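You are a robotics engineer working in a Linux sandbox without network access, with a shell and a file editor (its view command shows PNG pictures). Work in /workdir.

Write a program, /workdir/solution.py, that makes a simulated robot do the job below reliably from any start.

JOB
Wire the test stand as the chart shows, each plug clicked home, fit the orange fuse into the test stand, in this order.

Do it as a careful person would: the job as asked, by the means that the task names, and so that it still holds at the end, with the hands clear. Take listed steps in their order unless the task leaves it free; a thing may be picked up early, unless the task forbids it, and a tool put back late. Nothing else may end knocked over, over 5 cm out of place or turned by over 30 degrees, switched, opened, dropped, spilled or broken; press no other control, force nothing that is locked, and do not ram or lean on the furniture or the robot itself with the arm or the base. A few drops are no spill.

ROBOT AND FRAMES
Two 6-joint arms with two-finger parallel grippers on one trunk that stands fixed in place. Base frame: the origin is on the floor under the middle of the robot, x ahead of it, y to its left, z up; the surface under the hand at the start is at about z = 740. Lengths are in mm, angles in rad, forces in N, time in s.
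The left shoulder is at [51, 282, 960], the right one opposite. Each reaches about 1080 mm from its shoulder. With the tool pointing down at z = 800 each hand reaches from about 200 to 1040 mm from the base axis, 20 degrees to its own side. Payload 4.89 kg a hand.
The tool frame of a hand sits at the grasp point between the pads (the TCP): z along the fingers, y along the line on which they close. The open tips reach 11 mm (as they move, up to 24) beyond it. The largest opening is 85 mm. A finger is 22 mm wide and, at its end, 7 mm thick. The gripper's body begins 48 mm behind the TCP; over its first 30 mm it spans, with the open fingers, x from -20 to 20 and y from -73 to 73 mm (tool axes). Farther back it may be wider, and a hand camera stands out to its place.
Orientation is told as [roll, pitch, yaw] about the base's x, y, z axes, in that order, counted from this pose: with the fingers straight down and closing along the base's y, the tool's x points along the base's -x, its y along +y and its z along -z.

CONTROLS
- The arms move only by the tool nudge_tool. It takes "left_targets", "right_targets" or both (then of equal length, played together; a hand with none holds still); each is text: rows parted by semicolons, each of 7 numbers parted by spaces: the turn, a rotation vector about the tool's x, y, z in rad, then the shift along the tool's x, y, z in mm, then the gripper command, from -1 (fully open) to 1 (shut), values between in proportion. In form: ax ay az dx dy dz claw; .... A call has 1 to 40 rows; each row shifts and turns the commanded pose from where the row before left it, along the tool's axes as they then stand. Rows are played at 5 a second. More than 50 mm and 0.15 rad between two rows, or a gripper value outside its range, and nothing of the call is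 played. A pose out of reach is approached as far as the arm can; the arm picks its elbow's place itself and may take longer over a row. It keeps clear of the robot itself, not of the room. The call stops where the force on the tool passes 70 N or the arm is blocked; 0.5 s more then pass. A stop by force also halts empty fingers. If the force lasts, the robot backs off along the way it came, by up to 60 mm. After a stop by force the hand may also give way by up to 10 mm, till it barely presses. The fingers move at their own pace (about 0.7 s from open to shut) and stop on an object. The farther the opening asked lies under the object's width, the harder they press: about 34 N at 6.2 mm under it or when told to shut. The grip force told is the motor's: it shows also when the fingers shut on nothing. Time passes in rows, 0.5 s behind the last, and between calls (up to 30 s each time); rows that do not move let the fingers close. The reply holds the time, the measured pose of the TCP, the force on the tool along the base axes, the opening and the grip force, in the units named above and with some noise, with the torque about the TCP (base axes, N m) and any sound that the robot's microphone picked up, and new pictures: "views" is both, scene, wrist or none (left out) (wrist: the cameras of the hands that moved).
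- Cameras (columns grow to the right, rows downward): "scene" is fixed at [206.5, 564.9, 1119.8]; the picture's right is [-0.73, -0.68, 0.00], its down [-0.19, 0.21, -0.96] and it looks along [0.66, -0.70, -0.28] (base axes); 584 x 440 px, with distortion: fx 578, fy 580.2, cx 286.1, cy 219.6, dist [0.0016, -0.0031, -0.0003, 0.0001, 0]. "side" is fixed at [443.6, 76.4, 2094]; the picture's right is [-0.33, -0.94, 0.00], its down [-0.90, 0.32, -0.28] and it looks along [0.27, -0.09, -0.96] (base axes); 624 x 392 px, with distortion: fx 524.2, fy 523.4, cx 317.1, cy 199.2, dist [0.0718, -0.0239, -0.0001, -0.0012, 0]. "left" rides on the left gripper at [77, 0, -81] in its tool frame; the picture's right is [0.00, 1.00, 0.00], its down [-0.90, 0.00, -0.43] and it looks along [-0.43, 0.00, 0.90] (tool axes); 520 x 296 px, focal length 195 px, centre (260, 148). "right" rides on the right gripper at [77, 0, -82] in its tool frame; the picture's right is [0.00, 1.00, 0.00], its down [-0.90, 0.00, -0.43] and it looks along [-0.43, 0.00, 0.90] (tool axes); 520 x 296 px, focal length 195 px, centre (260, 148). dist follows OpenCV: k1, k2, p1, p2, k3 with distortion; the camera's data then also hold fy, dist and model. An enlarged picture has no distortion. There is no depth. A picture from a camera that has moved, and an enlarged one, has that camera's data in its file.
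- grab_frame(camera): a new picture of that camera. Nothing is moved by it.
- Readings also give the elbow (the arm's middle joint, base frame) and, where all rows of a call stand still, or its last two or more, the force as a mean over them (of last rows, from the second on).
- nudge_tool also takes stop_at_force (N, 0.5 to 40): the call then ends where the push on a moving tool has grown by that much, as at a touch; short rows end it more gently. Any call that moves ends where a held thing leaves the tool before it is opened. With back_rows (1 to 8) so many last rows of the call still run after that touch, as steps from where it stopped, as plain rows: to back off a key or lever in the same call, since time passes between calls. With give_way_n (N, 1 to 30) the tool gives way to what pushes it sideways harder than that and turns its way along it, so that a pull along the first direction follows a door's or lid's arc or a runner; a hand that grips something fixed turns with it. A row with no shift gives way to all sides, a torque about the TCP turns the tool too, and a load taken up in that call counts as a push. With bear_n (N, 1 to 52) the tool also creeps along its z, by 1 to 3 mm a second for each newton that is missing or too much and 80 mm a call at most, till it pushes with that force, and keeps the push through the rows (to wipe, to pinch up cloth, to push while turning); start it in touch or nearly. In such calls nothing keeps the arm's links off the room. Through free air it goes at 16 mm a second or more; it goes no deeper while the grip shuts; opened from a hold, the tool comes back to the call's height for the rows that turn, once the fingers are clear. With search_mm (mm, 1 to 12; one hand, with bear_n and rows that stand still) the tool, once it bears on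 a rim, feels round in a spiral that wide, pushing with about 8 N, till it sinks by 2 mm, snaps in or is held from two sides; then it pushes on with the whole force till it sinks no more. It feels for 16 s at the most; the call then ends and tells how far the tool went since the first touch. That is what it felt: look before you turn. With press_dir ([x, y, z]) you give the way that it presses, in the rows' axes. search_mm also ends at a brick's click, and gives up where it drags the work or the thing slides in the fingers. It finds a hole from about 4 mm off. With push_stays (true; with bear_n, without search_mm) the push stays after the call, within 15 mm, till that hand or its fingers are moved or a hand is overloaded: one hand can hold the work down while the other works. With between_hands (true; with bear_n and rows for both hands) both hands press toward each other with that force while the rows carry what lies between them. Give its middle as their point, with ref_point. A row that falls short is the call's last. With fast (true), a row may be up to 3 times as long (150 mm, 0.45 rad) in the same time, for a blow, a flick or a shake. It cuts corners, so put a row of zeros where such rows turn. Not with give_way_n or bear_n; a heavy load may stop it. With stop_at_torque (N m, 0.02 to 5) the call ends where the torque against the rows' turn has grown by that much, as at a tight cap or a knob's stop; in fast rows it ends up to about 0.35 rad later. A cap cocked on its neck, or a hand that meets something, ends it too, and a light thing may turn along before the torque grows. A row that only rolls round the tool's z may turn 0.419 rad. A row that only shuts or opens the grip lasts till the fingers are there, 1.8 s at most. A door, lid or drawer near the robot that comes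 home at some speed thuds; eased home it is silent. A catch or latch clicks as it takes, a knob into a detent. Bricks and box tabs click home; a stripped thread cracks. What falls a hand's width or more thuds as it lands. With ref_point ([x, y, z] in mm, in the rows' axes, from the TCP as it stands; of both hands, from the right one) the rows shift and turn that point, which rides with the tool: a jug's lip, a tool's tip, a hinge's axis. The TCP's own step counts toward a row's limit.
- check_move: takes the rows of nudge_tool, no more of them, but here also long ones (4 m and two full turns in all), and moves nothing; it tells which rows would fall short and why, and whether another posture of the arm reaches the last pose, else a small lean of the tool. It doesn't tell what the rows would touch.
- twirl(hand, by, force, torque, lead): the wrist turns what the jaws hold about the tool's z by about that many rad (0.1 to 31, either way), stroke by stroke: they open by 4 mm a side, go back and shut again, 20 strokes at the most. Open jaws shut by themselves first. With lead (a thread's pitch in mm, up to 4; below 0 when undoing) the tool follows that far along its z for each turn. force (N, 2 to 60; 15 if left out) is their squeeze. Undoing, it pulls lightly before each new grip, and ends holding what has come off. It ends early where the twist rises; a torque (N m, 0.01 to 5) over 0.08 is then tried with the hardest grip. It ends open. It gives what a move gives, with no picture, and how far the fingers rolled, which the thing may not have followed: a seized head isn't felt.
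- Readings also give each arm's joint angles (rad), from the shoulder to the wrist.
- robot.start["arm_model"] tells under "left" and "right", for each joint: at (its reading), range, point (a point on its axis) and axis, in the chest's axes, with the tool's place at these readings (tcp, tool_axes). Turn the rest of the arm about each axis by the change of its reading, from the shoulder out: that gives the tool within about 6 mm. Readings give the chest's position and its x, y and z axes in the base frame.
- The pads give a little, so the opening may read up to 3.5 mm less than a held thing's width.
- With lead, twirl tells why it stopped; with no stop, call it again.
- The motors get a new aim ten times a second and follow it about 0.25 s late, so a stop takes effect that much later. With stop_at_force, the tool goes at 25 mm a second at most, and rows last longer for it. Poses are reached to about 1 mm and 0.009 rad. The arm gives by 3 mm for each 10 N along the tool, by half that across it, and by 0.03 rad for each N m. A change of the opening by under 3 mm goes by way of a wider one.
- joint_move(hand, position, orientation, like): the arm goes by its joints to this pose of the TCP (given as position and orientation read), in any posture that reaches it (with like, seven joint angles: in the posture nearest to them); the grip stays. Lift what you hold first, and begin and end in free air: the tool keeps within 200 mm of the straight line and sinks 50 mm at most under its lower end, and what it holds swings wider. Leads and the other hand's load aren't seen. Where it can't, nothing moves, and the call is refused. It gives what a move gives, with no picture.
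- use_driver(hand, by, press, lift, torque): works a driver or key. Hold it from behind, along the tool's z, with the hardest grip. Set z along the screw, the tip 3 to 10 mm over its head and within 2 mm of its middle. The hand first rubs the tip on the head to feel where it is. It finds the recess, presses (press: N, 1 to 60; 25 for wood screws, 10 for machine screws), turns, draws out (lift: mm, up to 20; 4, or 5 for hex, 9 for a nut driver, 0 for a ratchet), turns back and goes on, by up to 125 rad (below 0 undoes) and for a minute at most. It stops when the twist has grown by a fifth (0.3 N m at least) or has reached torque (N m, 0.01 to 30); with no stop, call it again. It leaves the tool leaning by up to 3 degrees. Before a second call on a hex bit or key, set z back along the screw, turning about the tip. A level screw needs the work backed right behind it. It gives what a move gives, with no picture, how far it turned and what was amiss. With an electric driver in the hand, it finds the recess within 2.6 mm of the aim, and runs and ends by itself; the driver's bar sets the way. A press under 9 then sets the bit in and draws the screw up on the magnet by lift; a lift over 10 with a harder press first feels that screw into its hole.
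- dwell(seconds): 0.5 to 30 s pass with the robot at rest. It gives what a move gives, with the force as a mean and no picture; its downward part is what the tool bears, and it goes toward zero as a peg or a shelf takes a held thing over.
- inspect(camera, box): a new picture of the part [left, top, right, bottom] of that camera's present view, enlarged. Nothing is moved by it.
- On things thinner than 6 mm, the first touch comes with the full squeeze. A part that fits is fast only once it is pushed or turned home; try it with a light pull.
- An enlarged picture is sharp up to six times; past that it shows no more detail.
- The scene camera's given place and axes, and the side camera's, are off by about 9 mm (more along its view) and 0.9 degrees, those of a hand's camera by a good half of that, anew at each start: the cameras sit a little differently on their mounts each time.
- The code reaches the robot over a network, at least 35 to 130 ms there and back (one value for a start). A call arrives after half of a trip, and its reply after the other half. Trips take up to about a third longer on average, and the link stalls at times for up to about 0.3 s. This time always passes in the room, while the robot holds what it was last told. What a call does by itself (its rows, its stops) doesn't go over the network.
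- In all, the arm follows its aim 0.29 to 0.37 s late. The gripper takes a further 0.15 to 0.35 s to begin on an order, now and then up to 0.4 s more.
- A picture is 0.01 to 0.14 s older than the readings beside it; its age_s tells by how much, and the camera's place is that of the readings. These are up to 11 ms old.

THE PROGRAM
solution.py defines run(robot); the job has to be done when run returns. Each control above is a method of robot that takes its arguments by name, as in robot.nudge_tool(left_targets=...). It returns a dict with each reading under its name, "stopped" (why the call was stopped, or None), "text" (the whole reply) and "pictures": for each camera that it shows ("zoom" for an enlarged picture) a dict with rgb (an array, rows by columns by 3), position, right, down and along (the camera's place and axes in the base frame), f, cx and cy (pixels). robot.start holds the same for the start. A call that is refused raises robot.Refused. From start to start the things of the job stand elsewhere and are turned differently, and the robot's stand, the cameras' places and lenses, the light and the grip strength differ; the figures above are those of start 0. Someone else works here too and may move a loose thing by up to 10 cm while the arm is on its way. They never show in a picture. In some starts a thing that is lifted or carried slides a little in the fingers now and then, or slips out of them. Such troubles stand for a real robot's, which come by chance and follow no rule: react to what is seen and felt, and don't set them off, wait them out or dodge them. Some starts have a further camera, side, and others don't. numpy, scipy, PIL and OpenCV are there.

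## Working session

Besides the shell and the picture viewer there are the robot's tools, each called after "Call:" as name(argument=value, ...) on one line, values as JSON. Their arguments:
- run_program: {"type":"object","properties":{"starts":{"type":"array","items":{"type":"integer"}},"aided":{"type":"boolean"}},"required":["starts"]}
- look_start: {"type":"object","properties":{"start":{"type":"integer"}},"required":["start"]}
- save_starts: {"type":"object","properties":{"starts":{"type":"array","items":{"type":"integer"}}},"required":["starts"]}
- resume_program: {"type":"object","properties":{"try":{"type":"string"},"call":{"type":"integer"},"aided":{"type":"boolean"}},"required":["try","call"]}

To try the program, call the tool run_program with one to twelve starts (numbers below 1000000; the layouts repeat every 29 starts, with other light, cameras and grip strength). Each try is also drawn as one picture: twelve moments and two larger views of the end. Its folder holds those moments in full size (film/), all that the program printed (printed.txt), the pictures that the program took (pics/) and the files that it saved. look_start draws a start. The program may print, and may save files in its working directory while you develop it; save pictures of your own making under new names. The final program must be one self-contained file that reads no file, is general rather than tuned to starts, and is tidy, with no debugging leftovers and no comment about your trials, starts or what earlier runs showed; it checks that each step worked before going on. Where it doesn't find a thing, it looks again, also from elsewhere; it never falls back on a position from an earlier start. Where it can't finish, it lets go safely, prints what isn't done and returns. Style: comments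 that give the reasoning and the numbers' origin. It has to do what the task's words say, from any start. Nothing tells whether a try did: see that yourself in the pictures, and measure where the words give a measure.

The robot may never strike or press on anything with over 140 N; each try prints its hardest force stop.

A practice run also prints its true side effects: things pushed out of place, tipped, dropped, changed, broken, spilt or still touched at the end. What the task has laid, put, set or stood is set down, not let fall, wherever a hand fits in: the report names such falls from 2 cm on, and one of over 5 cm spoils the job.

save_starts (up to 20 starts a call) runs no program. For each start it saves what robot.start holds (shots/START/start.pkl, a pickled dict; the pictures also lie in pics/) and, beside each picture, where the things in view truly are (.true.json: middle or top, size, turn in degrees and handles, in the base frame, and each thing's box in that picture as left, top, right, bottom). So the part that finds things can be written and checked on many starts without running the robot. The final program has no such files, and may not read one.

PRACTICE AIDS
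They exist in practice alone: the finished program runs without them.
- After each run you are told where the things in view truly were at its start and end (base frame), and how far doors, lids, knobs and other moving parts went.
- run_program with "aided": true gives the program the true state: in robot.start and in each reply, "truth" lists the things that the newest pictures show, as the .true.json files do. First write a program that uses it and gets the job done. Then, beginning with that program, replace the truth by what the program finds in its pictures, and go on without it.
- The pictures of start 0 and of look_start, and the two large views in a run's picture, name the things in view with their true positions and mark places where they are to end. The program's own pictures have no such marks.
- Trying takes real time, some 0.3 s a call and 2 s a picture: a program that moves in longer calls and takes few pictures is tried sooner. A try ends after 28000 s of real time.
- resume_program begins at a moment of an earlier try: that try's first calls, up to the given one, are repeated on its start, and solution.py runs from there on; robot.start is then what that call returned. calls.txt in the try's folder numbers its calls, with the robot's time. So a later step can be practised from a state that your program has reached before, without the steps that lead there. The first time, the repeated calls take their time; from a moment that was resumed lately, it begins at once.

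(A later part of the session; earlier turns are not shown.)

```bash
cd /workdir; cat src/1_model.py src/2_hand.py
```

```text
"""Wire the test stand as its chart shows, then fit the orange fuse.

The painted sockets of the stand serve as a target that fixes both the stand's place and the
mounts of the hand cameras. Each plug, and last the fuse, is then measured from three sides,
gripped where the fingers are free, measured again in the hand, pushed home and tried with a
light pull. What can't be gripped as it lies is first moved to where it can.

Lengths are in mm, forces in N, angles in degrees unless rad is said. Poses are 4 x 4 matrices.
"""
from collections import namedtuple
from functools import lru_cache
from itertools import combinations, product

import cv2
import numpy as np
from scipy.ndimage import maximum_filter1d, uniform_filter
from scipy.optimize import least_squares
from scipy.spatial.transform import Rotation

# ---- The things, as measured in enlarged pictures ----------------------------------------------
# Stand frame: origin on the table under the middle of the socket face, x into the stand,
# y to the left, z up.
NOMINAL_TABLE = 740.0
SOCKETS = {"CHARGE": 203.0, "OUT": 161.0, "AUX": 103.0, "SERVO": 63.0,
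           "POWER": 7.0, "SIGNAL": -35.0, "MOTOR": -77.0, "IN": -137.0}
SOCKET_Z = 42.1
HOLES = np.array([[0.0, y, SOCKET_Z] for y in SOCKETS.values()])
HOLDER = np.array([46.2, 182.0, 100.0])      # middle of the slot's mouth; the slot runs along y
STAND_BOXES = [((-3, -235, 0), (122, 235, 16)),         # board
               ((0, 138, 16), (72, 226, 91)),           # battery
               ((38, 165, 91), (55, 199, 100)),         # fuse holder
               ((0, -163, 16), (90, 124, 70)),          # controller, driver, motor terminal
               ((25, -90, 70), (90, 20, 88)),           # cooling fins
               ((0, -230, 16), (120, -95, 85))]         # motor and its lever
CHART_BOXES = [((160, -300, 0), (400, 310, 100)),       # the chart leans back, behind the stand
               ((210, -300, 0), (400, 310, 290))]
WIRING = {"red": ("OUT", "POWER"), "blue": ("SERVO", "SIGNAL"), "yellow": ("MOTOR", "IN")}
WALL_Y = -580.0                                         # the table ends at a wall on the right
UP = np.array([0.0, 0.0, 1.0])


class Setback(Exception):
    """A step did not work, but may if it is begun again with a fresh look."""


# ---- Geometry ----------------------------------------------------------------------------------
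def pose(turn=np.eye(3), at=(0, 0, 0)):
    result = np.eye(4)
    result[:3, :3], result[:3, 3] = turn, at
    return result


def offset(six):
    """The pose of a shift (mm) and a rotation vector (degrees)."""
    return pose(Rotation.from_rotvec(np.array(six[3:], float), degrees=True).as_matrix(), six[:3])


def shifted(frame, by):
    return pose(frame[:3, :3], frame[:3, 3] + by)


def to_world(frame, points):
    return np.asarray(points, float) @ frame[:3, :3].T + frame[:3, 3]


def to_local(frame, points):
    return (np.asarray(points, float) - frame[:3, 3]) @ frame[:3, :3]


def unit(vector):
    return vector / np.linalg.norm(vector, axis=-1, keepdims=True)


def wrap(angle):
    return (angle + 180.0) % 360.0 - 180.0


def heading(vector):
    return np.degrees(np.arctan2(vector[1], vector[0]))


def level(yaw, at=(0, 0, 0)):
    return offset([*at, 0, 0, yaw])


FINGERS_DOWN = np.diag([-1.0, 1.0, -1.0])


def tool_pose(at, yaw=0.0, tilt=0.0, roll=0.0):
    """A hand pose. With tilt > 0 the fingers point away from the camera's side, toward yaw."""
    turn = Rotation.from_euler("xyz", [roll, -tilt, yaw], degrees=True).as_matrix()
    return pose(turn @ FINGERS_DOWN, at)


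def tool_angles(frame):
    roll, pitch, yaw = Rotation.from_matrix(frame[:3, :3] @ FINGERS_DOWN).as_euler("xyz", True)
    return np.array([yaw, -pitch, roll])


def grid(*axes):
    return np.stack(np.meshgrid(*axes, indexing="ij"), -1)


def corners(low, high):
    return np.array(list(product(*zip(low, high))), float)


def box_distance(points, low, high):
    """Distance of points from a box along its worst axis; below 0 inside."""
    return np.maximum(np.subtract(low, points), points - np.asarray(high)).max(-1)


# ---- Pictures ----------------------------------------------------------------------------------
PICTURE = np.array([520.0, 296.0])
CLEAR_ROWS = 176             # the open fingers fill a hand camera's picture below this row
AIM_ROW_ANGLE = 14.0         # so targets are put this far above the optical axis
TABLE_GREEN = np.array([0.69, 1.0, 0.85])       # the table's colour under white light
# Hue, its tolerance, and the saturation half-way between the table's and the thing's own.
COLOURS = {"red": (2, 12, 0.55), "orange": (23, 9, 0.58), "yellow": (52, 12, 0.55),
           "blue": (215, 15, 0.55), "pink": (345, 12, 0.22), "table": (150, 35, 0.17)}


def white_balance(rgb):
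    """Channel gains that take out a camera's colour cast, from a picture with much table."""
    red, green, blue = np.moveaxis(np.asarray(rgb, float), -1, 0)
    table = (red + blue < 1.7 * green) & (green > 25)       # the table has 1.54, any grey 2
    return TABLE_GREEN / np.median(rgb[table] / green[table, None], axis=0)


class View:
    """A picture with its camera. `told` is the camera pose as given, `frame` the corrected one."""

    def __init__(self, picture, fix=np.eye(4), gains=1.0):
        axes = Rotation.from_matrix(np.array([picture[k] for k in ("right", "down", "along")]).T)
        self.told = pose(axes.as_matrix(), picture["position"])
        self.frame = self.told @ fix
        self.f = picture["f"]
        self.centre = np.array([picture["cx"], picture["cy"]]) - 0.5    # pixel middles are whole
        self.rgb = (picture["rgb"] * gains).astype(np.float32)
        self.grey = self.rgb.mean(-1)

    def share(self, colour):
        """For each pixel, from 0 to 1, how surely it has this colour, in light or shade."""
        smooth = cv2.GaussianBlur(self.rgb, (0, 0), 0.8)
        hue, saturation, value = cv2.split(cv2.cvtColor(smooth, cv2.COLOR_RGB2HSV))
        saturation *= value / (value + 3)           # near black, colour is only grain
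        middle, tolerance, least = COLOURS[colour]
        return (np.clip(0.5 + (tolerance - np.abs(wrap(hue - middle))) / 6, 0, 1)
                * np.clip(0.5 + 2.5 * (saturation / least - 1), 0, 1))

    def project(self, points, frame=None):
        local = to_local(self.frame if frame is None else frame, points)
        return self.centre + self.f * local[..., :2] / np.maximum(local[..., 2:], 1.0)

    def onto_level(self, pixels, z):
        """Where the rays of these pixels meet the height z."""
        flat = (pixels - self.centre) / self.f
        rays = np.concatenate([flat, np.ones_like(flat[..., :1])], -1) @ self.frame[:3, :3].T
        return self.frame[:3, 3] + rays * (z - self.frame[2, 3]) / rays[..., 2:]

    def scale(self, point):
        """Pixels per mm at a point."""
        return self.f / to_local(self.frame, point)[2]

    def sample(self, image, points, outside=0.0):
        return sample(image, self.project(points), outside)


def sample(image, pixels, outside=0.0):
    maps = pixels.reshape(pixels.shape[0], -1, 2).astype(np.float32)
    values = cv2.remap(image, maps, None, cv2.INTER_LINEAR, borderValue=(outside,) * 3)
    return values.reshape(pixels.shape[:-1] + image.shape[2:])


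# ---- An arm with its hand and camera -----------------------------------------------------------
WIDEST = 85.0
TRAVEL = 140.0               # TCP height at which fingers and camera clear the 100 mm stand
MAX_ROWS = 40
SETTLE = 4                   # still rows until the arm has stopped creeping, before a picture


class Hand:
    def __init__(self, robot, name):
        self.robot, self.name = robot, name
        self.side = 1 if name == "left" else -1
        self.width = WIDEST                     # the opening asked for
        self.snapped = False                    # heard since this was last cleared
        self.read(robot.start)
        self.fix = np.eye(4)                    # told camera pose -> true one
        self.gains = white_balance(robot.start["pictures"][name]["rgb"])
        view = View(robot.start["pictures"][name])
        self.mount = np.linalg.inv(self.pose) @ view.told
        self.f = view.f
        self.measure_arm(robot.start["arm_model"][name], robot.start["chest position"])

    def measure_arm(self, model, chest):
        """Link lengths of this arm, whose shoulder, elbow and first wrist axes are parallel."""
        base, shoulder, _, elbow, wrist1, wrist2, wrist3 = np.array(model["point"]) + chest
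        across, toward = np.array(model["axis"][1]), np.array(model["axis"][5])
        self.base = base
        self.long_arm = sum(np.linalg.norm(np.cross(link, across))
                            for link in (elbow - shoulder, wrist1 - elbow))
        self.sideways = (wrist2 - base) @ across
        self.wrist_link = abs((wrist3 - wrist2) @ toward)
        self.tool_link = abs((np.add(model["tcp"], chest) - wrist2) @ np.array(model["axis"][6]))
        self.spin_limit = np.degrees(model["range"][6][1])

    def read(self, reply):
        roll, pitch, yaw = np.degrees(reply[self.name + "_orientation"])
        self.pose = tool_pose(reply[self.name + "_position"], yaw, -pitch, roll)
        self.force = np.array(reply[self.name + "_ft_force"], float)
        self.opening = reply[self.name + "_opening"]
        self.stopped = reply["stopped"] or ("out of reach" in reply["text"] and "out of reach")
        self.snapped |= any(line.startswith("heard") and ("snap" in line or "click" in line)
                            for line in reply["text"].splitlines())

    def posture(self, frame):
        """For a tool pose: mm of reach to spare, the last joint's angle, the first wrist joint."""
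        wrist = frame[:3, 3] - self.tool_link * frame[:3, 2] - self.base
        pan = np.arctan2(wrist[1], wrist[0]) - np.arcsin(self.sideways / np.hypot(*wrist[:2]))
        across = np.array([-np.sin(pan), np.cos(pan), 0.0])
        link = unit(np.cross(frame[:3, 2], across))
        first = wrist - self.wrist_link * link - self.sideways * across
        spin = np.degrees(np.arctan2(-frame[:3, 1] @ link, -frame[:3, 0] @ link))
        return self.long_arm - np.linalg.norm(first), spin, self.base + first

    def angles(self, frame):
        """Yaw, tilt and roll, with the yaw unwrapped so that a turn keeps off the joint's stop."""
        angles, spin = tool_angles(frame), self.posture(frame)[1]
        angles[0] = spin + wrap(angles[0] - spin)
        return angles

    def within_reach(self, frame):
        """The pose, drawn in toward the shoulder as far as the arm needs."""
        inward = unit((self.base - frame[:3, 3]) * (1, 1, 0))
        return shifted(frame, inward * max(0.0, 4 - self.posture(frame)[0]))

    def way(self, start, goal, step, turn):
        """Evenly spaced tool poses after start, up to the goal."""
        first, final = (np.r_[frame[:3, 3], self.angles(frame)] for frame in (start, goal))
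        change = final - first
        count = max(1, np.linalg.norm(change[:3]) / step, np.abs(change[3:]).sum() / turn)
        return [self.within_reach(tool_pose(state[:3], *state[3:]))
                for state in np.linspace(first, final, int(np.ceil(count)) + 1)[1:]]

    def move(self, *waypoints, step=35.0, turn=8.4, rest=0, **options):
        """Go through the waypoints, reckoned from the measured pose. False if stopped."""
        poses = [self.pose]
        for goal in waypoints:
            poses += self.way(poses[-1], goal, step, turn)
        poses += poses[-1:] * rest
        rows = []
        for before, after in zip(poses, poses[1:]):
            change = np.linalg.inv(before) @ after
            row = [*Rotation.from_matrix(change[:3, :3]).as_rotvec(), *change[:3, 3],
                   1.0 - 2.0 * self.width / WIDEST]
            rows.append(" ".join(f"{value:.5f}" for value in row))
        for first in range(0, len(rows), MAX_ROWS):
            targets = {self.name + "_targets": ";".join(rows[first:first + MAX_ROWS])}
            self.read(self.robot.nudge_tool(**targets, **options))
            if self.stopped:
                return False
        return True

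    def shift(self, by, **options):
        return self.move(shifted(self.pose, by), **options)

    def grip(self, width):
        self.width = width
        self.move(rest=1)

    def camera(self):
        return self.pose @ self.mount @ self.fix

    def look(self, target, zoom):
        """An enlarged picture round a point."""
        local = to_local(self.camera(), target)
        size = PICTURE / zoom
        middle = PICTURE / 2 + self.f * local[:2] / max(local[2], 1.0)
        corner = np.clip(middle - size / 2, 0, PICTURE - size)
        box = [int(v) for v in (*corner, *(corner + size))]
        reply = self.robot.inspect(camera=self.name, box=box)
        return View(reply["pictures"]["zoom"], self.fix, self.gains)

    def pose_at(self, view):
        """The tool pose by the camera's place, which agrees with the pictures to 0.1 mm."""
        return view.told @ np.linalg.inv(self.mount)

    def aim(self, camera_at, target, yaw=0.0, roll=0.0):
        """The tool pose that puts the camera at a place, with the target clear of the fingers."""
        ahead = to_local(level(yaw, camera_at), target)
        built_in = np.degrees(np.arcsin(-self.mount[0, 2]))
        tilt = np.degrees(np.arctan2(ahead[0], -ahead[2])) + AIM_ROW_ANGLE - built_in
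        frame = tool_pose((0, 0, 0), yaw, tilt, roll)
        return shifted(frame, camera_at - frame[:3, :3] @ self.mount[:3, 3])
```

```bash
cd /workdir; cat src/3_stand.py src/4_things.py
```

```text
# ---- Finding the stand -------------------------------------------------------------------------
def disc(radius):
    reach = np.arange(-np.ceil(radius), np.ceil(radius) + 1)
    return (np.linalg.norm(grid(reach, reach), axis=-1) <= radius).astype(np.uint8)


def find_holes(view, stand, slack):
    """Pixels of small dark spots with pale all round, within slack of the row of sockets."""
    per_mm = 3
    ys = np.arange(-215 - 6 * slack, 215 + 6 * slack, 1 / per_mm)
    zs = np.arange(-slack - 8, slack + 8, 1 / per_mm) + SOCKET_Z
    face = to_world(stand, grid([0.0], ys, zs)[0])
    grey = cv2.GaussianBlur(view.sample(view.grey, face), (0, 0), 0.35 * per_mm)
    # The holes are 4.6 and 6.6 mm wide; the plates are plain for 10 mm round them.
    ring = disc(7 * per_mm)
    inner = np.pad(disc(5.5 * per_mm), (len(ring) - len(disc(5.5 * per_mm))) // 2)
    pale = cv2.erode(grey, ring - inner, borderValue=0)
    depth = (1 - cv2.dilate(grey, disc(per_mm)) / (pale + 1)) * (pale > 20)
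    count, labels = cv2.connectedComponents((depth > 0.25).astype(np.uint8))
    found = []
    for label in range(1, count):
        row, column = np.argwhere(labels == label).mean(0).round().astype(int)
        half = len(inner) // 2
        window = np.s_[row - half:row + half + 1, column - half:column + half + 1]
        if grey[window].shape != inner.shape:
            continue
        # Only the rim's half-way level counts, so reflections inside the hole don't.
        darkness = (pale[row, column] - grey[window]) / (pale[row, column] - grey[row, column])
        weight = np.clip((darkness - 0.25) / 0.4, 0, 1) * inner
        found.append(view.project(np.tensordot(weight, face[window], 2) / weight.sum()))
    return np.reshape(found, (-1, 2))


def match_row(points, z):
    """The stand pose that puts at least six sockets on these points, or None."""
    spots = points[:, 0] + 1j * points[:, 1]
    model = 1j * HOLES[:, 1]
    best, result = 5.0, None
    for a, b in product(spots, repeat=2):
        for i, j in combinations(range(len(model)), 2):
            # The uncalibrated camera's height may be off enough to stretch the row by 6 %.
            factor = (a - b) / (model[i] - model[j])
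            if abs(abs(factor) - 1) > 0.06 or abs(np.angle(factor, deg=True)) > 40:
                continue
            origin = a - factor * model[i]
            miss = np.abs((origin + factor * model)[:, None] - spots).min(1)
            score = np.clip(1 - (miss / 4) ** 2, 0, 1).sum()
            if score > best:
                best = score
                result = level(np.angle(factor, deg=True), (origin.real, origin.imag, z))
    return result


def pair_holes(view, stand, slack):
    """The sockets seen in a view, as (points in the stand frame, pixels)."""
    pixels = find_holes(view, stand, slack)
    if not len(pixels):
        return HOLES[:0], pixels
    world = to_world(stand, HOLES)
    miss = np.linalg.norm(view.project(world)[:, None] - pixels, axis=-1)
    mutual = miss.argmin(0)[miss.argmin(1)] == np.arange(len(HOLES))
    seen = mutual & (miss.min(1) < slack * view.scale(world.mean(0)))
    return HOLES[seen], pixels[miss.argmin(1)[seen]]


def adjust(stand, sightings):
    """Stand pose and camera fix that best explain one camera's (view, points, pixels)."""
    # A mount is off by about 5 mm (more along the view) and 0.5 degrees,
    # and a hole is found to about 0.25 pixels.
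    spread = np.array([30.0, 30.0, 30.0, 30.0, 4.0, 4.0, 9.0, 0.4, 0.4, 0.4])

    def misses(x):
        place, fix = stand @ level(x[3], x[:3]), offset(x[4:])
        return np.concatenate([(view.project(to_world(place, points), view.told @ fix) - pixels)
                               for view, points, pixels in sightings]).ravel()

    x = least_squares(lambda x: np.r_[misses(x) / 0.25, x / spread], np.zeros(len(spread)),
                      loss="soft_l1", f_scale=2.0).x
    return stand @ level(x[3], x[:3]), offset(x[4:]), np.median(np.abs(misses(x)))


# ---- Finding plugs and the fuse ----------------------------------------------------------------
def on_table(frame):
    """How far a pose may be off, in its own axes, if the thing can only slide and turn."""
    upright = np.abs(frame[2, :3]) > 0.7
    return np.r_[np.where(upright, 0.01, 3), np.where(upright, 8, 0.01)]


def ring(x, radius):
    turn = np.linspace(0, 2 * np.pi, 24, endpoint=False)
    return np.stack([np.full_like(turn, x), radius * np.cos(turn), radius * np.sin(turn)], -1)


def patch(x, y, z=0.0):
    """Points 1 mm apart that fill a level rectangle."""
    return grid(np.arange(x[0], x[1] + 0.1), np.arange(y[0], y[1] + 0.1), [z]).reshape(-1, 3)


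def mean_at(views, images, frame, points):
    return np.mean([view.sample(image, to_world(frame, points))
                    for view, image in zip(views, images)])


class Plug:
    """Its frame: origin in the middle of the coloured barrel, x toward the pin."""
    radius, half_length, boot_end = 6.5, 13.0, -25.0
    rest_height = radius
    width = 2 * radius                          # between the pads
    shape = np.vstack([ring(half_length, radius), ring(-half_length, radius), ring(-16.6, 4.3)])
    rest_pitch = 0.0
    handy_yaws = (0, 40, -40, 80, -80)          # to the stand, for laying it down
    grip_turns = (0, 180)                       # of the hand to the thing
    loose = (4, 4, 5, 0.01, 12, 10)             # a rough pose's errors; a plug's roll can't be seen
    body = patch((-half_length, half_length), (-radius, radius))    # where pads can touch it
    inside = patch((-11, 11), (-5, 5))
    outside = [patch((16, 20), (-5, 5)), patch((-22, -16), (-6, 6)),
               patch((-11, 11), (9, 11)), patch((-11, 11), (-11, -9))]

    def __init__(self, colour, socket=None):
        self.colour, self.socket = colour, socket
        self.name = f"{colour} plug"
        self.pin = 14.0 if colour == "blue" else 10.0
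        self.nose = self.half_length + self.pin
        self.whole = np.vstack([self.shape, ring(self.nose, 2.5), ring(-37, 3)])    # with some cable

    def forwardness(self, views, frame):
        """Above 0 if this is the right way round: a black boot, then the cable, follow behind."""
        shares, greys = [view.share(self.colour) for view in views], [view.grey for view in views]
        cable = max(mean_at(views, shares, frame, patch((-34, -28), (y, y))) for y in range(-3, 4))
        boot = mean_at(views, greys, frame, patch((-23, -19), (-1, 1)))
        return cable - boot / mean_at(views, greys, frame, self.inside)


class Fuse:
    """Its frame: origin in the middle of the orange body, x toward the blades, y across both."""
    colour, name, socket = "orange", "orange fuse", None
    half_length, rest_height, width, pin, nose = 11.0, 4.8, 29.0, 7.0, 18.0
    shape = np.vstack([corners((-10.8, -14.2, -4.2), (10.8, 14.2, 4.2)),
                       corners((-10.8, -14.7, -4.7), (-7.5, 14.7, 4.7))])
    whole = np.vstack([shape, corners((11, -12, -1), (nose, 12, 1))])
    rest_pitch = 1.6                            # the cap is thicker than the body
    handy_yaws = (180, 135, -135, 90, -90, 45, -45)
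    grip_turns = np.arange(0, 360, 22.5)        # with its blades it is as long as it is wide
    loose = (4, 4, 5, 12, 12, 10)
    body = grid(np.linspace(-11, 11, 12), np.linspace(-14.2, 14.2, 15), (-4, 0, 4)).reshape(-1, 3)

    def forwardness(self, views, frame):
        """How much the two blades stand out against what lies beside and beyond them."""
        total = 0.0
        for view, side in product(views, (-1, 1)):
            def colour(x, y):
                points = to_world(frame, patch(x, y) * (1, side, 1))
                return np.log(np.median(view.sample(view.rgb, points), 0) + 5)
            blade = colour((14, 16), (6, 10))
            total += min(np.linalg.norm(blade - other)
                         for other in (colour((14, 16), (14, 16)), colour((21, 23), (6, 10))))
        return total


def cover(view, solids):
    """A picture that is 1 on convex solids, each given by its corners, and 0 elsewhere."""
    image = np.zeros_like(view.grey)
    for solid in solids:
        if to_local(view.frame, solid)[:, 2].min() > 1:
            cv2.fillConvexPoly(image, cv2.convexHull(view.project(solid).round().astype(np.int32)), 1)
    return image


def masked_share(view, colour, solids):
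    return view.share(colour) * (1 - cover(view, solids))


def template(thing, yaw, reach=30):
    """Weights that sum to 1 on the thing and are below 0 round it, for a map of 1 mm cells."""
    weights = np.zeros((2 * reach + 1,) * 2, np.float32)
    for points, weight in [(thing.inside, 1.0)] + [(part, -0.25) for part in thing.outside]:
        cells = np.round(to_world(level(yaw), points)[:, :2]).astype(int) + reach
        np.add.at(weights, tuple(cells.T), weight / len(points))
    return weights


def detect(thing, views, solids, middle, reach, heights):
    """Rough poses of such plugs, best first, where all views agree on a patch of their colour."""
    shares = [masked_share(view, thing.colour, solids) for view in views]
    cells = grid(*(np.arange(m - r, m + r) for m, r in zip(middle, reach)), heights)
    agreed = np.min([view.sample(share, cells) for view, share in zip(views, shares)], axis=0)
    yaws = np.arange(0, 360, 10)
    best, best_yaw = np.zeros_like(agreed), np.zeros_like(agreed)
    for yaw in yaws:
        score = cv2.filter2D(agreed, -1, template(thing, yaw), borderType=cv2.BORDER_CONSTANT)
        best_yaw[score.reshape(best.shape) > best] = yaw
        best = np.maximum(best, score.reshape(best.shape))
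    found = []
    while best.max() > 0.55:            # cables that lie side by side score up to 0.45
        peak = np.unravel_index(best.argmax(), best.shape)
        frame = level(best_yaw[peak], cells[peak])
        found.append(right_way_round(thing, views, frame))
        local = to_local(frame, cells)
        best[(np.abs(local[..., 0]) < 24) & (np.abs(local[..., 1]) < 0.85 * thing.width)] = 0
    return found


def locate_fuse(views, stand, middle, reach):
    """The middle of the orange lump that all views agree on, on the table or the stand, or None."""
    cells = grid(*(np.arange(m - r, m + r, 3) for m, r in zip(middle, reach)),
                 stand[2, 3] + np.arange(-9, 135, 3))
    agreed = np.min([view.sample(view.share("orange"), cells) for view in views], axis=0) > 0.5
    x, y, z = np.moveaxis(to_local(stand, cells), -1, 0)
    agreed &= ~((x > 150) & (z > 40))                           # the chart shows a fuse too
    agreed &= ~((np.abs(x - 59) < 58) & (np.abs(y) < 232) & (z < 17))   # the board is brown
    density = uniform_filter(agreed.astype(float), 7)
    if density.max() < 0.2:                                     # the fuse fills 0.45 or more
        return None
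    peak = cells[np.unravel_index(density.argmax(), density.shape)]
    return cells[agreed & (np.linalg.norm(cells - peak, axis=-1) < 30)].mean(0)


def orient_fuse(views, middle):
    """Rough poses, whichever way up, in which the fuse looks as wide as it does in all views."""
    turns = Rotation.random(4000, 0).as_matrix()
    turns = turns[turns[:, 2, 2] > 0]                           # its two faces are alike
    angles = np.linspace(0, np.pi, 8, endpoint=False)
    ways = np.array([np.cos(angles), np.sin(angles)])
    misfit = np.zeros(len(turns))
    for view in views:
        pixels = np.argwhere(view.share("orange") > 0.5)[:, ::-1]
        pixels = pixels[np.linalg.norm(pixels - view.project(middle), axis=1)
                        < 26 * view.scale(middle)]
        if len(pixels):
            model = view.project(middle + Fuse.shape @ turns.transpose(0, 2, 1))
            misfit += np.abs(np.ptp(model @ ways, axis=1) - np.ptp(pixels @ ways, axis=0)).sum(1)
    return [pose(turn, middle) for turn in turns[np.argsort(misfit)[:6]]]


def right_way_round(thing, views, frame):
    return max(frame, frame @ level(180), key=lambda way: thing.forwardness(views, way))


def measure(thing, views, guesses, table):
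    """The exact pose from rough ones and views from several sides, and how well it fits."""
    frame, _ = max((fit(thing, views, guess, thing.loose) for guess in guesses),
                   key=lambda result: result[1])
    frame, quality = fit(thing, views, right_way_round(thing, views, frame), thing.loose)
    # Height and lean are seen to about 1 mm and 3 degrees only; the table gives them far better.
    flat = lying(thing, (*frame[:2, 3], table), heading(frame[:3, 0]))
    flat, flat_quality = fit(thing, views, flat, on_table(flat))
    if frame[2, 3] < flat[2, 3] + 2.5 and flat_quality > 0.85 * quality:
        return flat, flat_quality
    return frame, quality


def settled(thing, frame, table):
    """The pose that a leaning thing would have if it sank onto a face, at its lowest point."""
    axis = np.abs(frame[2, :3]).argmax()
    lean, _ = Rotation.align_vectors([UP], [frame[:3, axis] * np.sign(frame[2, axis])])
    result = pose(lean.as_matrix() @ frame[:3, :3], frame[:3, 3])
    lowest, bottom = (to_world(at, thing.shape)[:, 2].min() for at in (frame, result))
    return shifted(result, UP * (max(lowest, table) - bottom))


def lying(thing, spot, yaw):
    return level(yaw, spot + thing.rest_height * UP) @ offset([0, 0, 0, 0, thing.rest_pitch, 0])


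def outline(view, shape, frame):
    """Points of a convex shape about 1 mm apart on its outline, and the outward normals there."""
    pixels = view.project(to_world(frame, shape))
    hull = cv2.convexHull(pixels.astype(np.float32), returnPoints=False).ravel()
    points, normals = [], []
    for a, b in zip(hull, np.roll(hull, -1)):
        along = pixels[b] - pixels[a]
        count = int(np.linalg.norm(along) / view.scale(frame[:3, 3]) + 0.7)
        for share in (np.arange(count) + 0.5) / max(count, 1):
            points.append(shape[a] + share * (shape[b] - shape[a]))
            normals.append(unit(np.array([along[1], -along[0]])))
    return np.array(points), np.array(normals)


def find_edges(view, share, shape, frame, reach):
    """Where the colour ends near the shape's outline: (points, normals, pixels), and their part."""
    points, normals = outline(view, shape, frame)
    pixels, scale = view.project(to_world(frame, points)), view.scale(frame[:3, 3])
    steps = np.arange(-reach - 1, reach + 1.01, 0.2)
    profile = sample(share, pixels[:, None] + normals[:, None] * steps[:, None] * scale, np.nan)
    drop = np.nan_to_num(profile[:, :-10] - profile[:, 10:])    # over 2 mm, round steps[5:-5]
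    middle = (drop - 0.1 * np.abs(steps[5:-5])).argmax(1)
    window = np.take_along_axis(profile, middle[:, None] + np.arange(11), 1)
    height = window[:, 0] - window[:, -1]
    seen = height > 0.5
    filled = (window[seen] - window[seen, -1:]) / height[seen, None]
    at = steps[middle[seen]] + 0.2 * (filled.sum(1) - 0.5)
    edges = pixels[seen] + normals[seen] * at[:, None] * scale
    return (points[seen], normals[seen], edges), seen.mean()


def fit(thing, views, frame, spread):
    """The pose whose outline lies on the colour's edges, and the part of the outline that does.

    spread tells how far the first guess may be off: three shifts and three turns in its own axes.
    """
    shares = [view.share(thing.colour) for view in views]
    spread, x = np.r_[spread, 0.4], np.zeros(7)     # the last: blur swells or shrinks an outline
    for reach in (4.0, 3.0, 2.0, 1.2, 1.2):
        edges, parts = zip(*(find_edges(view, share, thing.shape, frame @ offset(x[:6]), reach)
                             for view, share in zip(views, shares)))

        def misses(x):
            moved = frame @ offset(x[:6])
            return np.concatenate([
                ((view.project(to_world(moved, points)) - pixels) * normals).sum(1)
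                / view.scale(frame[:3, 3]) + x[6]
                for view, (points, normals, pixels) in zip(views, edges)])

        # Neighbouring edge points err together, so each counts as good to 0.6 mm only.
        x = least_squares(lambda x: np.r_[misses(x) / 0.6, x / spread], x, loss="soft_l1",
                          f_scale=0.5, x_scale=spread).x
    good = np.abs(misses(x)) < 0.6
    return frame @ offset(x[:6]), np.mean(parts) * good.sum() / max(len(good), 1)


def runs_under(view, colour, plugs, solids):
    """Whether the cables of both plugs end at the stand without meeting."""
    scale = view.scale(plugs[0][:3, 3])
    lead = (masked_share(view, colour, solids) > 0.3).astype(np.uint8)
    ends = view.project([to_world(plug, [(0, 0, 0), (-32, 0, -3)]) for plug in plugs]).astype(int)
    for middle, behind_boot in ends:
        cv2.line(lead, middle, behind_boot, 1, int(6 * scale))
    _, labels = cv2.connectedComponents(cv2.dilate(lead, disc(1)))
    parts = {labels[row, column] for column, row in np.clip(ends[:, 0], 0, PICTURE.astype(int) - 1)}
    at_stand = set(labels[cv2.dilate(cover(view, solids), disc(5 * scale)) > 0])
    return len(parts) == 2 and parts <= at_stand


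def obstacles(thing, frame, views, solids, table):
    """Points round the thing that all views show as filled: cables, plugs, fuse, fuse board."""
    across = np.arange(-75, 76, 1.5)
    cells = grid(across + frame[0, 3], across + frame[1, 3], table + np.arange(2, 60, 2.0))
    height = cells[..., 2] - table
    pixels = [view.project(cells) for view in views]

    def votes(images):
        return np.sum([sample(image, at) > 0.4 for image, at in zip(images, pixels)], axis=0)

    def grown(view, image, by):
        return cv2.dilate(image, disc(by * view.scale(frame[:3, 3])))

    # Three views tell the height of a thin cable well, but not that of a thick thing. So those
    # get their known heights: 7 mm for fuse board, pins and boots, 17 for that board's holder.
    filled = (votes([1 - view.share("table") for view in views]) == len(views)) & (height < 8)
    filled |= (votes([view.share("pink") for view in views]) == len(views)) & (height < 18)
    cables = np.zeros_like(filled)
    for colour in ("red", "orange", "yellow", "blue"):
        shares = [masked_share(view, colour, solids) for view in views]
        filled |= (votes(shares) == len(views)) & (height < 14)
        thick = [grown(view, -grown(view, -share, 3.5), 6) for view, share in zip(views, shares)]
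        cables |= votes([share - blob for share, blob in zip(shares, thick)]) == len(views)
    itself = votes([grown(view, cover(view, [to_world(frame, thing.whole)]), 1.5) for view in views])
    return cells[(filled & (itself < 2)) | (cables & (itself < len(views)))]
```

```bash
cd /workdir; cat src/5_grips.py; sed -n 1,330p src/6_job.py
```

```text
# ---- Choosing a grip ---------------------------------------------------------------------------
HOVER = 60.0                 # from this far back the camera sees the thing past the fingers
Grip = namedtuple("Grip", "tool opening cost")      # tool: the tool's pose in the thing's frame
Plan = namedtuple("Plan", "score grip goal")        # goal: the pose that the thing is taken to


def backed_off(tool, by=HOVER):
    return tool @ pose(at=(0, 0, -by))


def tip_length(opening):
    """The fingertips swing from 11 mm beyond the TCP when open to 24.2 mm when shut."""
    return 24.2 - 13.2 * (opening / WIDEST) ** 2.7


def hand_boxes(opening, tip):
    """Pads, knuckles, linkage, wrist and camera (with its way in), in the tool frame."""
    half = opening / 2
    return [((-11, -half - 7.5, -90), (11, half + 7.5, tip)),
            ((-11, -half - 15, -90), (11, half + 15, tip - 9)),
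            ((-20, -half - 33, -90), (20, half + 33, tip - 38)),
            ((-45, -45, -330), (45, 45, -78)),
            ((45, -22, -120 - HOVER), (105, 22, -76))]


@lru_cache
def hand_edges(opening, tip):
    """Points 5 mm apart on the edges of the hand's boxes."""
    points = []
    for low, high in hand_boxes(opening, tip):
        for a, b in combinations(corners(low, high), 2):
            if np.count_nonzero(a != b) == 1:
                points.append(np.linspace(a, b, int(np.linalg.norm(b - a) / 5) + 2))
    return np.vstack(points)


def make_grip(thing, heading_frame, tilt, along, dip, opening, cost):
    """The fingertips' middle is `along` the hand's heading, their lowest corner `dip` down."""
    tips = heading_frame @ tool_pose((along, 0, 11 * abs(np.sin(np.radians(tilt))) - dip), 0, tilt)
    return Grip(tips @ pose(at=(0, 0, -tip_length(thing.width))), opening, cost)


def fitting_grips(thing):
    """Grips with which the thing can be pushed home. Costs are in mm of clearance."""
    if isinstance(thing, Plug):
        # Leaning back keeps the hand off the stand and gains reach, but shortens the hold.
        return [make_grip(thing, level(0), tilt, along, dip, opening,
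                          0.1 * abs(tilt - 15) - 0.3 * along + 0.2 * (26 - opening)
                          + 0.8 * (5.5 - dip))
                for tilt, along, dip, opening
                in product((5, 10, 15, 20, 25, 30), (0, -2.5, -5), (5.5, 4), (26, 22, 18.5))]
    # The fuse lies flat and has to stand, so the hand leans one way to take it and the other
    # way to fit it. Its lowest corner stays near the cap, to keep the fingers above the holder.
    return [make_grip(thing, level(180), -tilt, 5 - 11 * np.cos(np.radians(tilt)), 3.9, opening,
                      0.2 * abs(tilt - 42) + 0.2 * (44 - opening))
            for tilt, opening in product((38, 42, 46), (44, 39, 35))]


def turning_grips(fuse):
    """Grips that turn a fuse between standing and lying: the fitting one, from every edge."""
    grip = min(fitting_grips(fuse), key=lambda grip: grip.cost)
    return [grip._replace(tool=offset([0, 0, 0, face, 0, 0]) @ level(turn) @ grip.tool)
            for face, turn in product((0, 180), (0, 90, 180, 270))]


def hold_depth(thing, tool):
    """How far inside its pad's edges the thing touches, on the worse side."""
    x, y, z = to_local(tool, thing.body).T
    depth = np.minimum(11 - np.abs(x), tip_length(thing.width) - z)
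    return min(depth[side * y > (side * y).max() - 1].max() for side in (-1, 1))


def moving_grips(thing):
    """Grips that are only good for laying the thing elsewhere. A slanted fuse squares itself."""
    grips = []
    for turn in thing.grip_turns:
        across = to_local(level(turn), thing.whole)[:, 1]
        heading_frame = level(turn) @ pose(at=(0, (across.min() + across.max()) / 2, 0))
        slant = 2 * abs(np.sin(np.radians(2 * turn))) + abs(np.sin(np.radians(turn)))
        for tilt, along, higher, gap in product((0, 15, -15, 28, 42), (0, -5, 5, -9, 9), (0, 2, 4),
                                                (13, 6)):
            # A leaning finger holds near its lowest corner, so that is brought toward the middle.
            grip = make_grip(thing, heading_frame, tilt, along + 0.15 * tilt,
                             thing.rest_height - 1 - higher, np.ptp(across) + gap,
                             slant + 0.04 * abs(tilt) + 0.03 * along ** 2 + 0.2 * (13 - gap))
            depth = hold_depth(thing, grip.tool)
            if depth > 1.4:
                grips.append(grip._replace(cost=grip.cost + max(0.0, 5.5 - depth)))
    return grips


def raking_grips(thing):
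    """Shut fingers that lean back, their lowest corner as far beyond the thing as may be."""
    return [make_grip(thing, pose(at=(0, aside, 0)), tilt, beyond + 11 * np.cos(np.radians(tilt)),
                      thing.rest_height - 2.5, 0, 0.03 * tilt + 0.3 * abs(aside) - 0.4 * beyond)
            for tilt, beyond, aside
            in product((20, 35, 50), np.arange(-4, thing.width / 2 + 9, 3), (0, 6, -6))]


def hand_distance(thing, tool, opening, points):
    """How far each point is from the hand; below 0 inside it."""
    local = to_local(tool, points)
    return np.min([box_distance(local, *box)
                   for box in hand_boxes(opening, tip_length(thing.width))], axis=0)


# ---- The job -----------------------------------------------------------------------------------
CARRY = 75.0                 # a carried plug's height: above the fitted ones, yet dragging little
LET_GO = 12.0                # opening beyond a thing's width to leave it; sockets are 42 apart
ROOMY = 6.0                  # more room than this round the fingers makes a grip no better
GIVE = 0.3                   # mm by which the arm yields to each newton
ATTEMPTS = 7
BATTERY = (36, 182, 72)      # where the stand is gripped: the battery is 72 mm deep
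FUSE_SPOT = (-130, 490, 0)   # left of where the leads are dragged
SURVEY_SPOTS = [(-110, 300), (-110, -30), (-110, -330), (50, 400), (-110, 520), (50, 80), (50, -330)]
# held: the thing's pose in the tool frame; origin: its pose on the table when it was taken
Load = namedtuple("Load", "hand thing held origin")


class Job:
    def __init__(self, robot):
        self.robot = robot
        self.hands = self.left, self.right = Hand(robot, "left"), Hand(robot, "right")
        self.active = None
        self.load = None
        self.stand = level(0, (850, -70, NOMINAL_TABLE))    # only to aim the first look
        self.filled = {}                        # the plugs that are in, by socket
        self.fuse_clear = self.fuse_in = False
        self.last_seen = {}                     # by colour: where to look first
        self.caught, self.looked_under = set(), set()       # colours of leads
        self.bad_grips = []                     # tool poses at which a grip has failed
        self.setbacks = 0

    @property
    def table(self):
        return self.stand[2, 3]

    @property
    def yaw(self):
        return heading(self.stand[:3, 0])

    def on_stand(self, frame):
        return to_local(self.stand, frame[:3, 3])

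    # -- Getting about --
    def spare_reach(self, hand, frame):
        """mm of reach to spare at a tool pose; below 0 also at the joint's stop or the wall."""
        spare, spin, wrist = hand.posture(frame)
        off_wall = to_local(self.stand, wrist)[1] - WALL_Y - 70     # the joint's housing
        downward = frame[2, 2] < -0.5
        return spare if abs(spin) < hand.spin_limit - 8 and off_wall > 0 and downward else -1.0

    def over(self, frame, height=TRAVEL):
        return shifted(frame, UP * max(0.0, self.table + height - frame[2, 3]))

    def travel(self, hand, goal):
        """Take the empty hand to a pose, by a way that is above everything on the table."""
        if self.active is not hand:
            self.park()
            self.active = hand
        if not hand.move(self.over(hand.pose), self.over(goal), goal, rest=SETTLE):
            raise Setback(f"the {hand.name} arm was stopped: {hand.stopped}")

    def park(self):
        """Draw back the arm that was at work (at first, both), so that the other has room."""
        for hand in self.hands if self.active is None else [self.active]:
            hand.move(self.over(hand.pose), tool_pose((450, 300 * hand.side, self.table + 280)))

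    def view_from(self, hand, target, camera_offset, yaw=0.0, roll=0.0):
        """Bring the camera to an offset from the target, or as near to that as the arm reaches."""
        hand.width = WIDEST
        camera_at = target + camera_offset
        back = unit((hand.base - camera_at) * [1, 1, 0])
        for retreat in range(0, 500, 10):
            frame = self.over(hand.aim(camera_at + retreat * back, target, yaw, roll))
            if self.spare_reach(hand, frame) > 15:
                return self.travel(hand, frame)
        raise Setback("no view in reach")

    def nearer_hand(self, point):
        return min(self.hands, key=lambda hand: np.linalg.norm(hand.base - point)
                   - 60 * (hand is self.active))

    # -- The stand --
    def find_stand(self):
        """Look for the row of sockets, be they open or filled."""
        for hand, aside in ((self.left, 0), (self.right, -150), (self.left, 150)):
            guess = level(0, self.stand[:3, 3] + (0, aside, 0))
            middle = to_world(guess, (0, 70, SOCKET_Z))
            self.view_from(hand, middle, (-260, 0, 190))
            points = []
            for along in (-180, 0, 180):
                view = hand.look(middle + (0, along, 0), 2.5)
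                points += list(view.onto_level(find_holes(view, guess, 45), middle[2]))
                for plug in {plug.colour: plug for plug in self.filled.values()}.values():
                    points += [to_world(frame, (plug.half_length, 0, 0)) for frame
                               in detect(plug, [view], [], middle, (150, 400), [middle[2]])]
            found = match_row(np.reshape(points, (-1, 3)), self.table)
            if found is not None:
                self.stand = found
                return
        raise Setback("the test stand was not found")

    def calibrate(self, hand):
        """Fix stand and camera mount together. Only turns between views tell them apart."""
        views = []
        for bearing, rise, roll, along in ((0, 100, 0, 30), (-40, 135, -15, 0), (-10, 175, 20, -30),
                                           (35, 125, -10, 0), (15, 170, -20, 0)):
            yaw = self.yaw + bearing * hand.side
            target = to_world(self.stand, (0, 30 + (70 + along) * hand.side, SOCKET_Z))
            away = to_world(level(yaw), (-np.sqrt(215 ** 2 - rise ** 2), 0, rise))
            self.view_from(hand, target, away, yaw, roll * hand.side)
            views.append(hand.look(target, 2.2))
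        for slack in (32, 14, 6):       # two uncalibrated cameras may differ by 25 mm
            sightings = [(view, *pair_holes(view, self.stand, slack)) for view in views]
            if sum(len(points) for _, points, _ in sightings) < 12:
                raise Setback("too few sockets were seen to calibrate the camera")
            self.stand, hand.fix, miss = adjust(self.stand, sightings)
            for view in views:
                view.frame = view.told @ hand.fix
        if miss > 1:
            raise Setback("the views of the sockets don't agree")

    def track_stand(self, hand, y):
        """See where the stand is now, with the arm that will work there: arms differ by 1 mm."""
        target = to_world(self.stand, (0, y, SOCKET_Z))
        near = [name for name, at in SOCKETS.items() if name not in self.filled and abs(at - y) < 130]
        for aside in (0, 70, -70):
            self.view_from(hand, target, to_world(level(self.yaw), (-190, aside, 150)), self.yaw)
            view = hand.look(target, 1.8)
            points, pixels = pair_holes(view, self.stand, 12)
            if len(points) > len(near) / 2:
                break
        else:
            self.find_stand()
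            raise Setback("the stand was not where it had been")

        def moved(x):
            return self.stand @ level(x[2], (*x[:2], 0))

        # The weak pull toward the last pose only decides what one or two holes leave open.
        x = least_squares(lambda x: np.r_[(view.project(to_world(moved(x), points)) - pixels).ravel(),
                                          x * (0.05, 0.05, 0.3)],
                          np.zeros(3), loss="soft_l1", f_scale=0.5).x
        debug("track", hand.name, len(points), x)
        self.stand = moved(x)

    def home(self, thing):
        """The thing's pose when it is fitted."""
        if isinstance(thing, Plug):
            return self.stand @ pose(at=(-thing.half_length, SOCKETS[thing.socket], SOCKET_Z))
        return self.stand @ offset([*(HOLDER + thing.half_length * UP), 0, -90, 0]) @ level(180)

    # -- Planning --
    def boxes(self):
        """Stand and fitted plugs, in the stand frame."""
        return STAND_BOXES + [((-40, SOCKETS[name] - 8, SOCKET_Z - 8),
                               (0, SOCKETS[name] + 8, SOCKET_Z + 8)) for name in self.filled]

    def solids(self):
        return [to_world(self.stand, corners(*box)) for box in self.boxes()]

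    def clearance(self, thing, tool, opening):
        """The hand's least distance from stand and chart, less a margin; below 0 in the table."""
        points = to_local(self.stand, to_world(tool, hand_edges(opening, tip_length(thing.width))))
        if points[:, 2].min() < 0.4:
            return -np.inf
        fixed = self.boxes() + CHART_BOXES
        tips = to_world(self.stand, np.vstack([corners(*box) for box in fixed]))
        return min(min(box_distance(points, *box).min() for box in fixed),
                   hand_distance(thing, tool, opening, tips).min()) - 1.5

    def room(self, thing, tool, opening, loose):
        """The hand's distance from loose points; below 0, the more so the more are in its way."""
        distance = hand_distance(thing, tool, opening, loose)
        if distance.min(initial=ROOMY) > 0:
            return distance.min(initial=ROOMY)
        # What lies on the table stops a finger; a cable in the air just swings aside.
        weights = np.where(loose[distance <= 0, 2] < self.table + 18, 1.0, 0.05)
        return -1 - 0.8 * np.sqrt(weights.sum())

    def plan(self, hand, thing, frame, grips, goals, loose=np.zeros((0, 3)), least_room=0.0):
        """The best grip and goal that are in reach and clear at both ends, or None."""
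        best = None
        fingertips = corners((-11, -20, 20), (11, 20, 20))
        for grip in sorted(grips, key=lambda grip: grip.cost):
            if best is not None and best.score >= ROOMY - grip.cost:
                break
            tool = frame @ grip.tool
            reach = min(self.spare_reach(hand, tool), self.spare_reach(hand, backed_off(tool)))
            clearance = self.clearance(thing, tool, grip.opening) if reach >= 8 else 0
            room = self.room(thing, tool, grip.opening, loose) if clearance > 0 else -np.inf
            if room <= least_room:
                continue
            merit = min(room, clearance) - grip.cost
            for bad in self.bad_grips:
                apart = np.linalg.norm(to_world(tool, fingertips) - to_world(bad, fingertips), axis=1)
                merit -= max(0.0, 8 - apart.max())
            for rank, goal in enumerate(goals):
                if best is not None and best.score >= merit - 0.1 * rank:
                    break
                end = goal @ grip.tool
                spare = min(reach, self.spare_reach(hand, end), 30)
                score = merit - 0.1 * (30 - spare) - 0.1 * rank
                if (spare >= 8 and (best is None or score > best.score)
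                        and self.clearance(thing, end, thing.width + LET_GO) > 0):
                    best = Plan(score, grip, goal)
        return best

    def able_hands(self, thing, frame):
        """The hands that could fit the thing from this pose if nothing loose were near."""
        plans = {hand: self.plan(hand, thing, frame, fitting_grips(thing), [self.home(thing)])
                 for hand in self.hands}
        return sorted((hand for hand in self.hands if plans[hand]),
                      key=lambda hand: -plans[hand].score - 0.5 * (hand is self.active))

    # -- Looking for things --
    def survey(self, spot, aside=0.0):
        """A view from above of 500 x 280 mm of the table."""
        hand = self.nearer_hand(spot)
        self.view_from(hand, spot, (-80, aside, 320))
        return hand.look(spot, 1.7)

    def spots(self, colour):
        """Where to look for a thing: where it was last, then all over."""
        spots = [to_world(self.stand, (x, y, 0)) for x, y in SURVEY_SPOTS]
        if colour in self.last_seen:
            spots.insert(0, np.array([*self.last_seen[colour][:2], self.table]))
        return spots

    def find_plugs(self, colour):
        """Rough poses of the loose plugs of a lead."""
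        for aside, spot in product((0, 130, -130), self.spots(colour)):
            found = detect(Plug(colour), [self.survey(spot, aside)], self.solids(), spot,
                           (170, 280), [self.table + Plug.rest_height])
            if found:
                self.last_seen[colour] = np.mean([frame[:3, 3] for frame in found], axis=0)
                return found
        raise Setback(f"no loose {colour} plug was found")

    def find_fuse(self):
        """The fuse's pose. It takes two views to find: after a fall it may be at any height."""
        for sides, spot in product(((-50, 60), (70, 170), (-170, -70)), self.spots(Fuse.colour)):
            middle = locate_fuse([self.survey(spot, aside) for aside in sides], self.stand, spot,
                                 (170, 280))
            if middle is not None:
                self.last_seen[Fuse.colour] = middle
                return self.examine(self.nearer_hand(middle), Fuse(), pose(at=middle))[0]
        raise Setback("the orange fuse was not found")

    def examine(self, hand, thing, rough):
        """The thing's exact pose and the loose points round it, from three close views."""
        middle = rough[:3, 3]
        x, y, _ = self.on_stand(rough)
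        aside = 60 * np.sign(y) * (x > -10)         # beside the stand, look past it
        aside += (0, 35, -35)[self.setbacks % 3]    # after a setback, from elsewhere
        views = []
        for back, side in ((50, 75), (150, 0), (50, -75)):
            self.view_from(hand, middle, (-back, side + aside, 210))
            views.append(hand.look(middle, 2.4))
        if isinstance(thing, Plug):
            heights = self.table + thing.rest_height + np.array([0, 5, 10, 16, 24, 33])
            guesses = sorted(detect(thing, views, self.solids(), middle, (55, 55), heights),
                             key=lambda frame: np.linalg.norm(frame[:2, 3] - middle[:2]))[:1]
        else:
            middle = locate_fuse(views, self.stand, middle, (55, 55))
            guesses = [] if middle is None else orient_fuse(views, middle)
        if not guesses:
            raise Setback(f"the {thing.name} is no longer where it was seen")
        frame, quality = measure(thing, views, guesses, self.table)
        debug("examine", thing.name, self.tell(frame), round(quality, 2), self.error(thing, frame))
        if quality < 0.45:
            raise Setback(f"the {thing.name} was not seen clearly")
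        return frame, obstacles(thing, frame, views, self.solids(), self.table)

    def free_places(self, thing, wanted):
        """Poses on bare table near a wanted spot from which the thing could be fitted."""
        wanted = to_world(self.stand, wanted)
        view = self.survey(wanted)
        cells = grid(wanted[0] + np.arange(-150, 150.0), wanted[1] + np.arange(-220, 220.0),
                     [self.table])[:, :, 0]
        bare = view.sample(masked_share(view, "table", self.solids()), cells) > 0.4
        room = cv2.distanceTransform(np.pad(bare, 1).astype(np.uint8), cv2.DIST_L2, 5)[1:-1, 1:-1]
        cells, room = cells[::15, ::15].reshape(-1, 3), room[::15, ::15].ravel()
        order = np.argsort(np.linalg.norm(cells - wanted, axis=1) - 5 * np.minimum(room, 55))
        places = [lying(thing, cells[i], self.yaw + yaw)
                  for i in order[:4] for yaw in thing.handy_yaws]
        return [place for place in places if self.able_hands(thing, place)]

    # -- Handling --
    def take(self, hand, thing, frame, grip, slack=3.0):
        """Grip the thing, after a last look in case it has been moved meanwhile.

        The fingers may stop short, or close on something thinner, by slack.
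        """
        hand.width = grip.opening
        self.bad_grips.append(frame @ grip.tool)        # till it has held
        self.travel(hand, backed_off(frame @ grip.tool))
        seen, quality = fit(thing, [hand.look(frame[:3, 3], 3.5)], frame, on_table(frame))
        debug("hover", self.tell(seen), round(quality, 2))
        if quality < 0.4 or np.linalg.norm(seen[:3, 3] - frame[:3, 3]) > 3:
            raise Setback(f"the {thing.name} has moved")
        tool = seen @ grip.tool
        if hand.move(backed_off(tool, 14), step=5, stop_at_force=8):
            hand.move(tool, step=3, stop_at_force=5, rest=1)
        debug("down", to_local(tool, hand.pose[:3, 3]), bool(hand.stopped), hand.force)
        if np.linalg.norm(hand.pose[:3, 3] - tool[:3, 3]) > min(slack, 5):
            hand.move(backed_off(tool))
            raise Setback(f"the fingers met something beside the {thing.name}")
        hand.grip(0)
        debug("grip", hand.opening, hand.force)
        if not max(thing.width - slack, 8) < hand.opening < thing.width + 3:
            self.let_go(hand, grip.opening)
            raise Setback(f"the fingers did not close on the {thing.name} alone")
        self.bad_grips.pop()
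        # The pads have centred the thing and squared it to themselves.
        held = np.linalg.inv(hand.pose) @ seen
        across = np.array([0.0, np.copysign(1, held[1, 1]), 0.0])
        ahead = unit(held[:3, 0] * (1, 0, 1))
        held = pose(np.array([ahead, across, np.cross(ahead, across)]).T, held[:3, 3] * (1, 0, 1))
        self.load = Load(hand, thing, held, seen)

    def take_to_move(self, hand, thing, rough, places):
        """Grip the thing any way that serves to lay it on one of the places; tell which."""
        frame, loose = self.examine(hand, thing, rough)
        resting, grips = settled(thing, frame, self.table), moving_grips(thing)
        if resting[2, 2] < 0.5:
            grips = turning_grips(thing)
            places = places + [place @ offset([0, 0, 0, 180, 0, 0]) for place in places]
        plan = self.plan(hand, thing, resting, grips, places, loose, -np.inf)
        x, y, z = self.on_stand(resting)
        if (plan is None or plan.score < -6) and -65 < x < 0 and abs(y) < 250 and z < 25:
            self.rake(hand, thing, frame)
            raise Setback(f"the {thing.name} had to be drawn off the stand first")
        if plan is None:
            return None
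```

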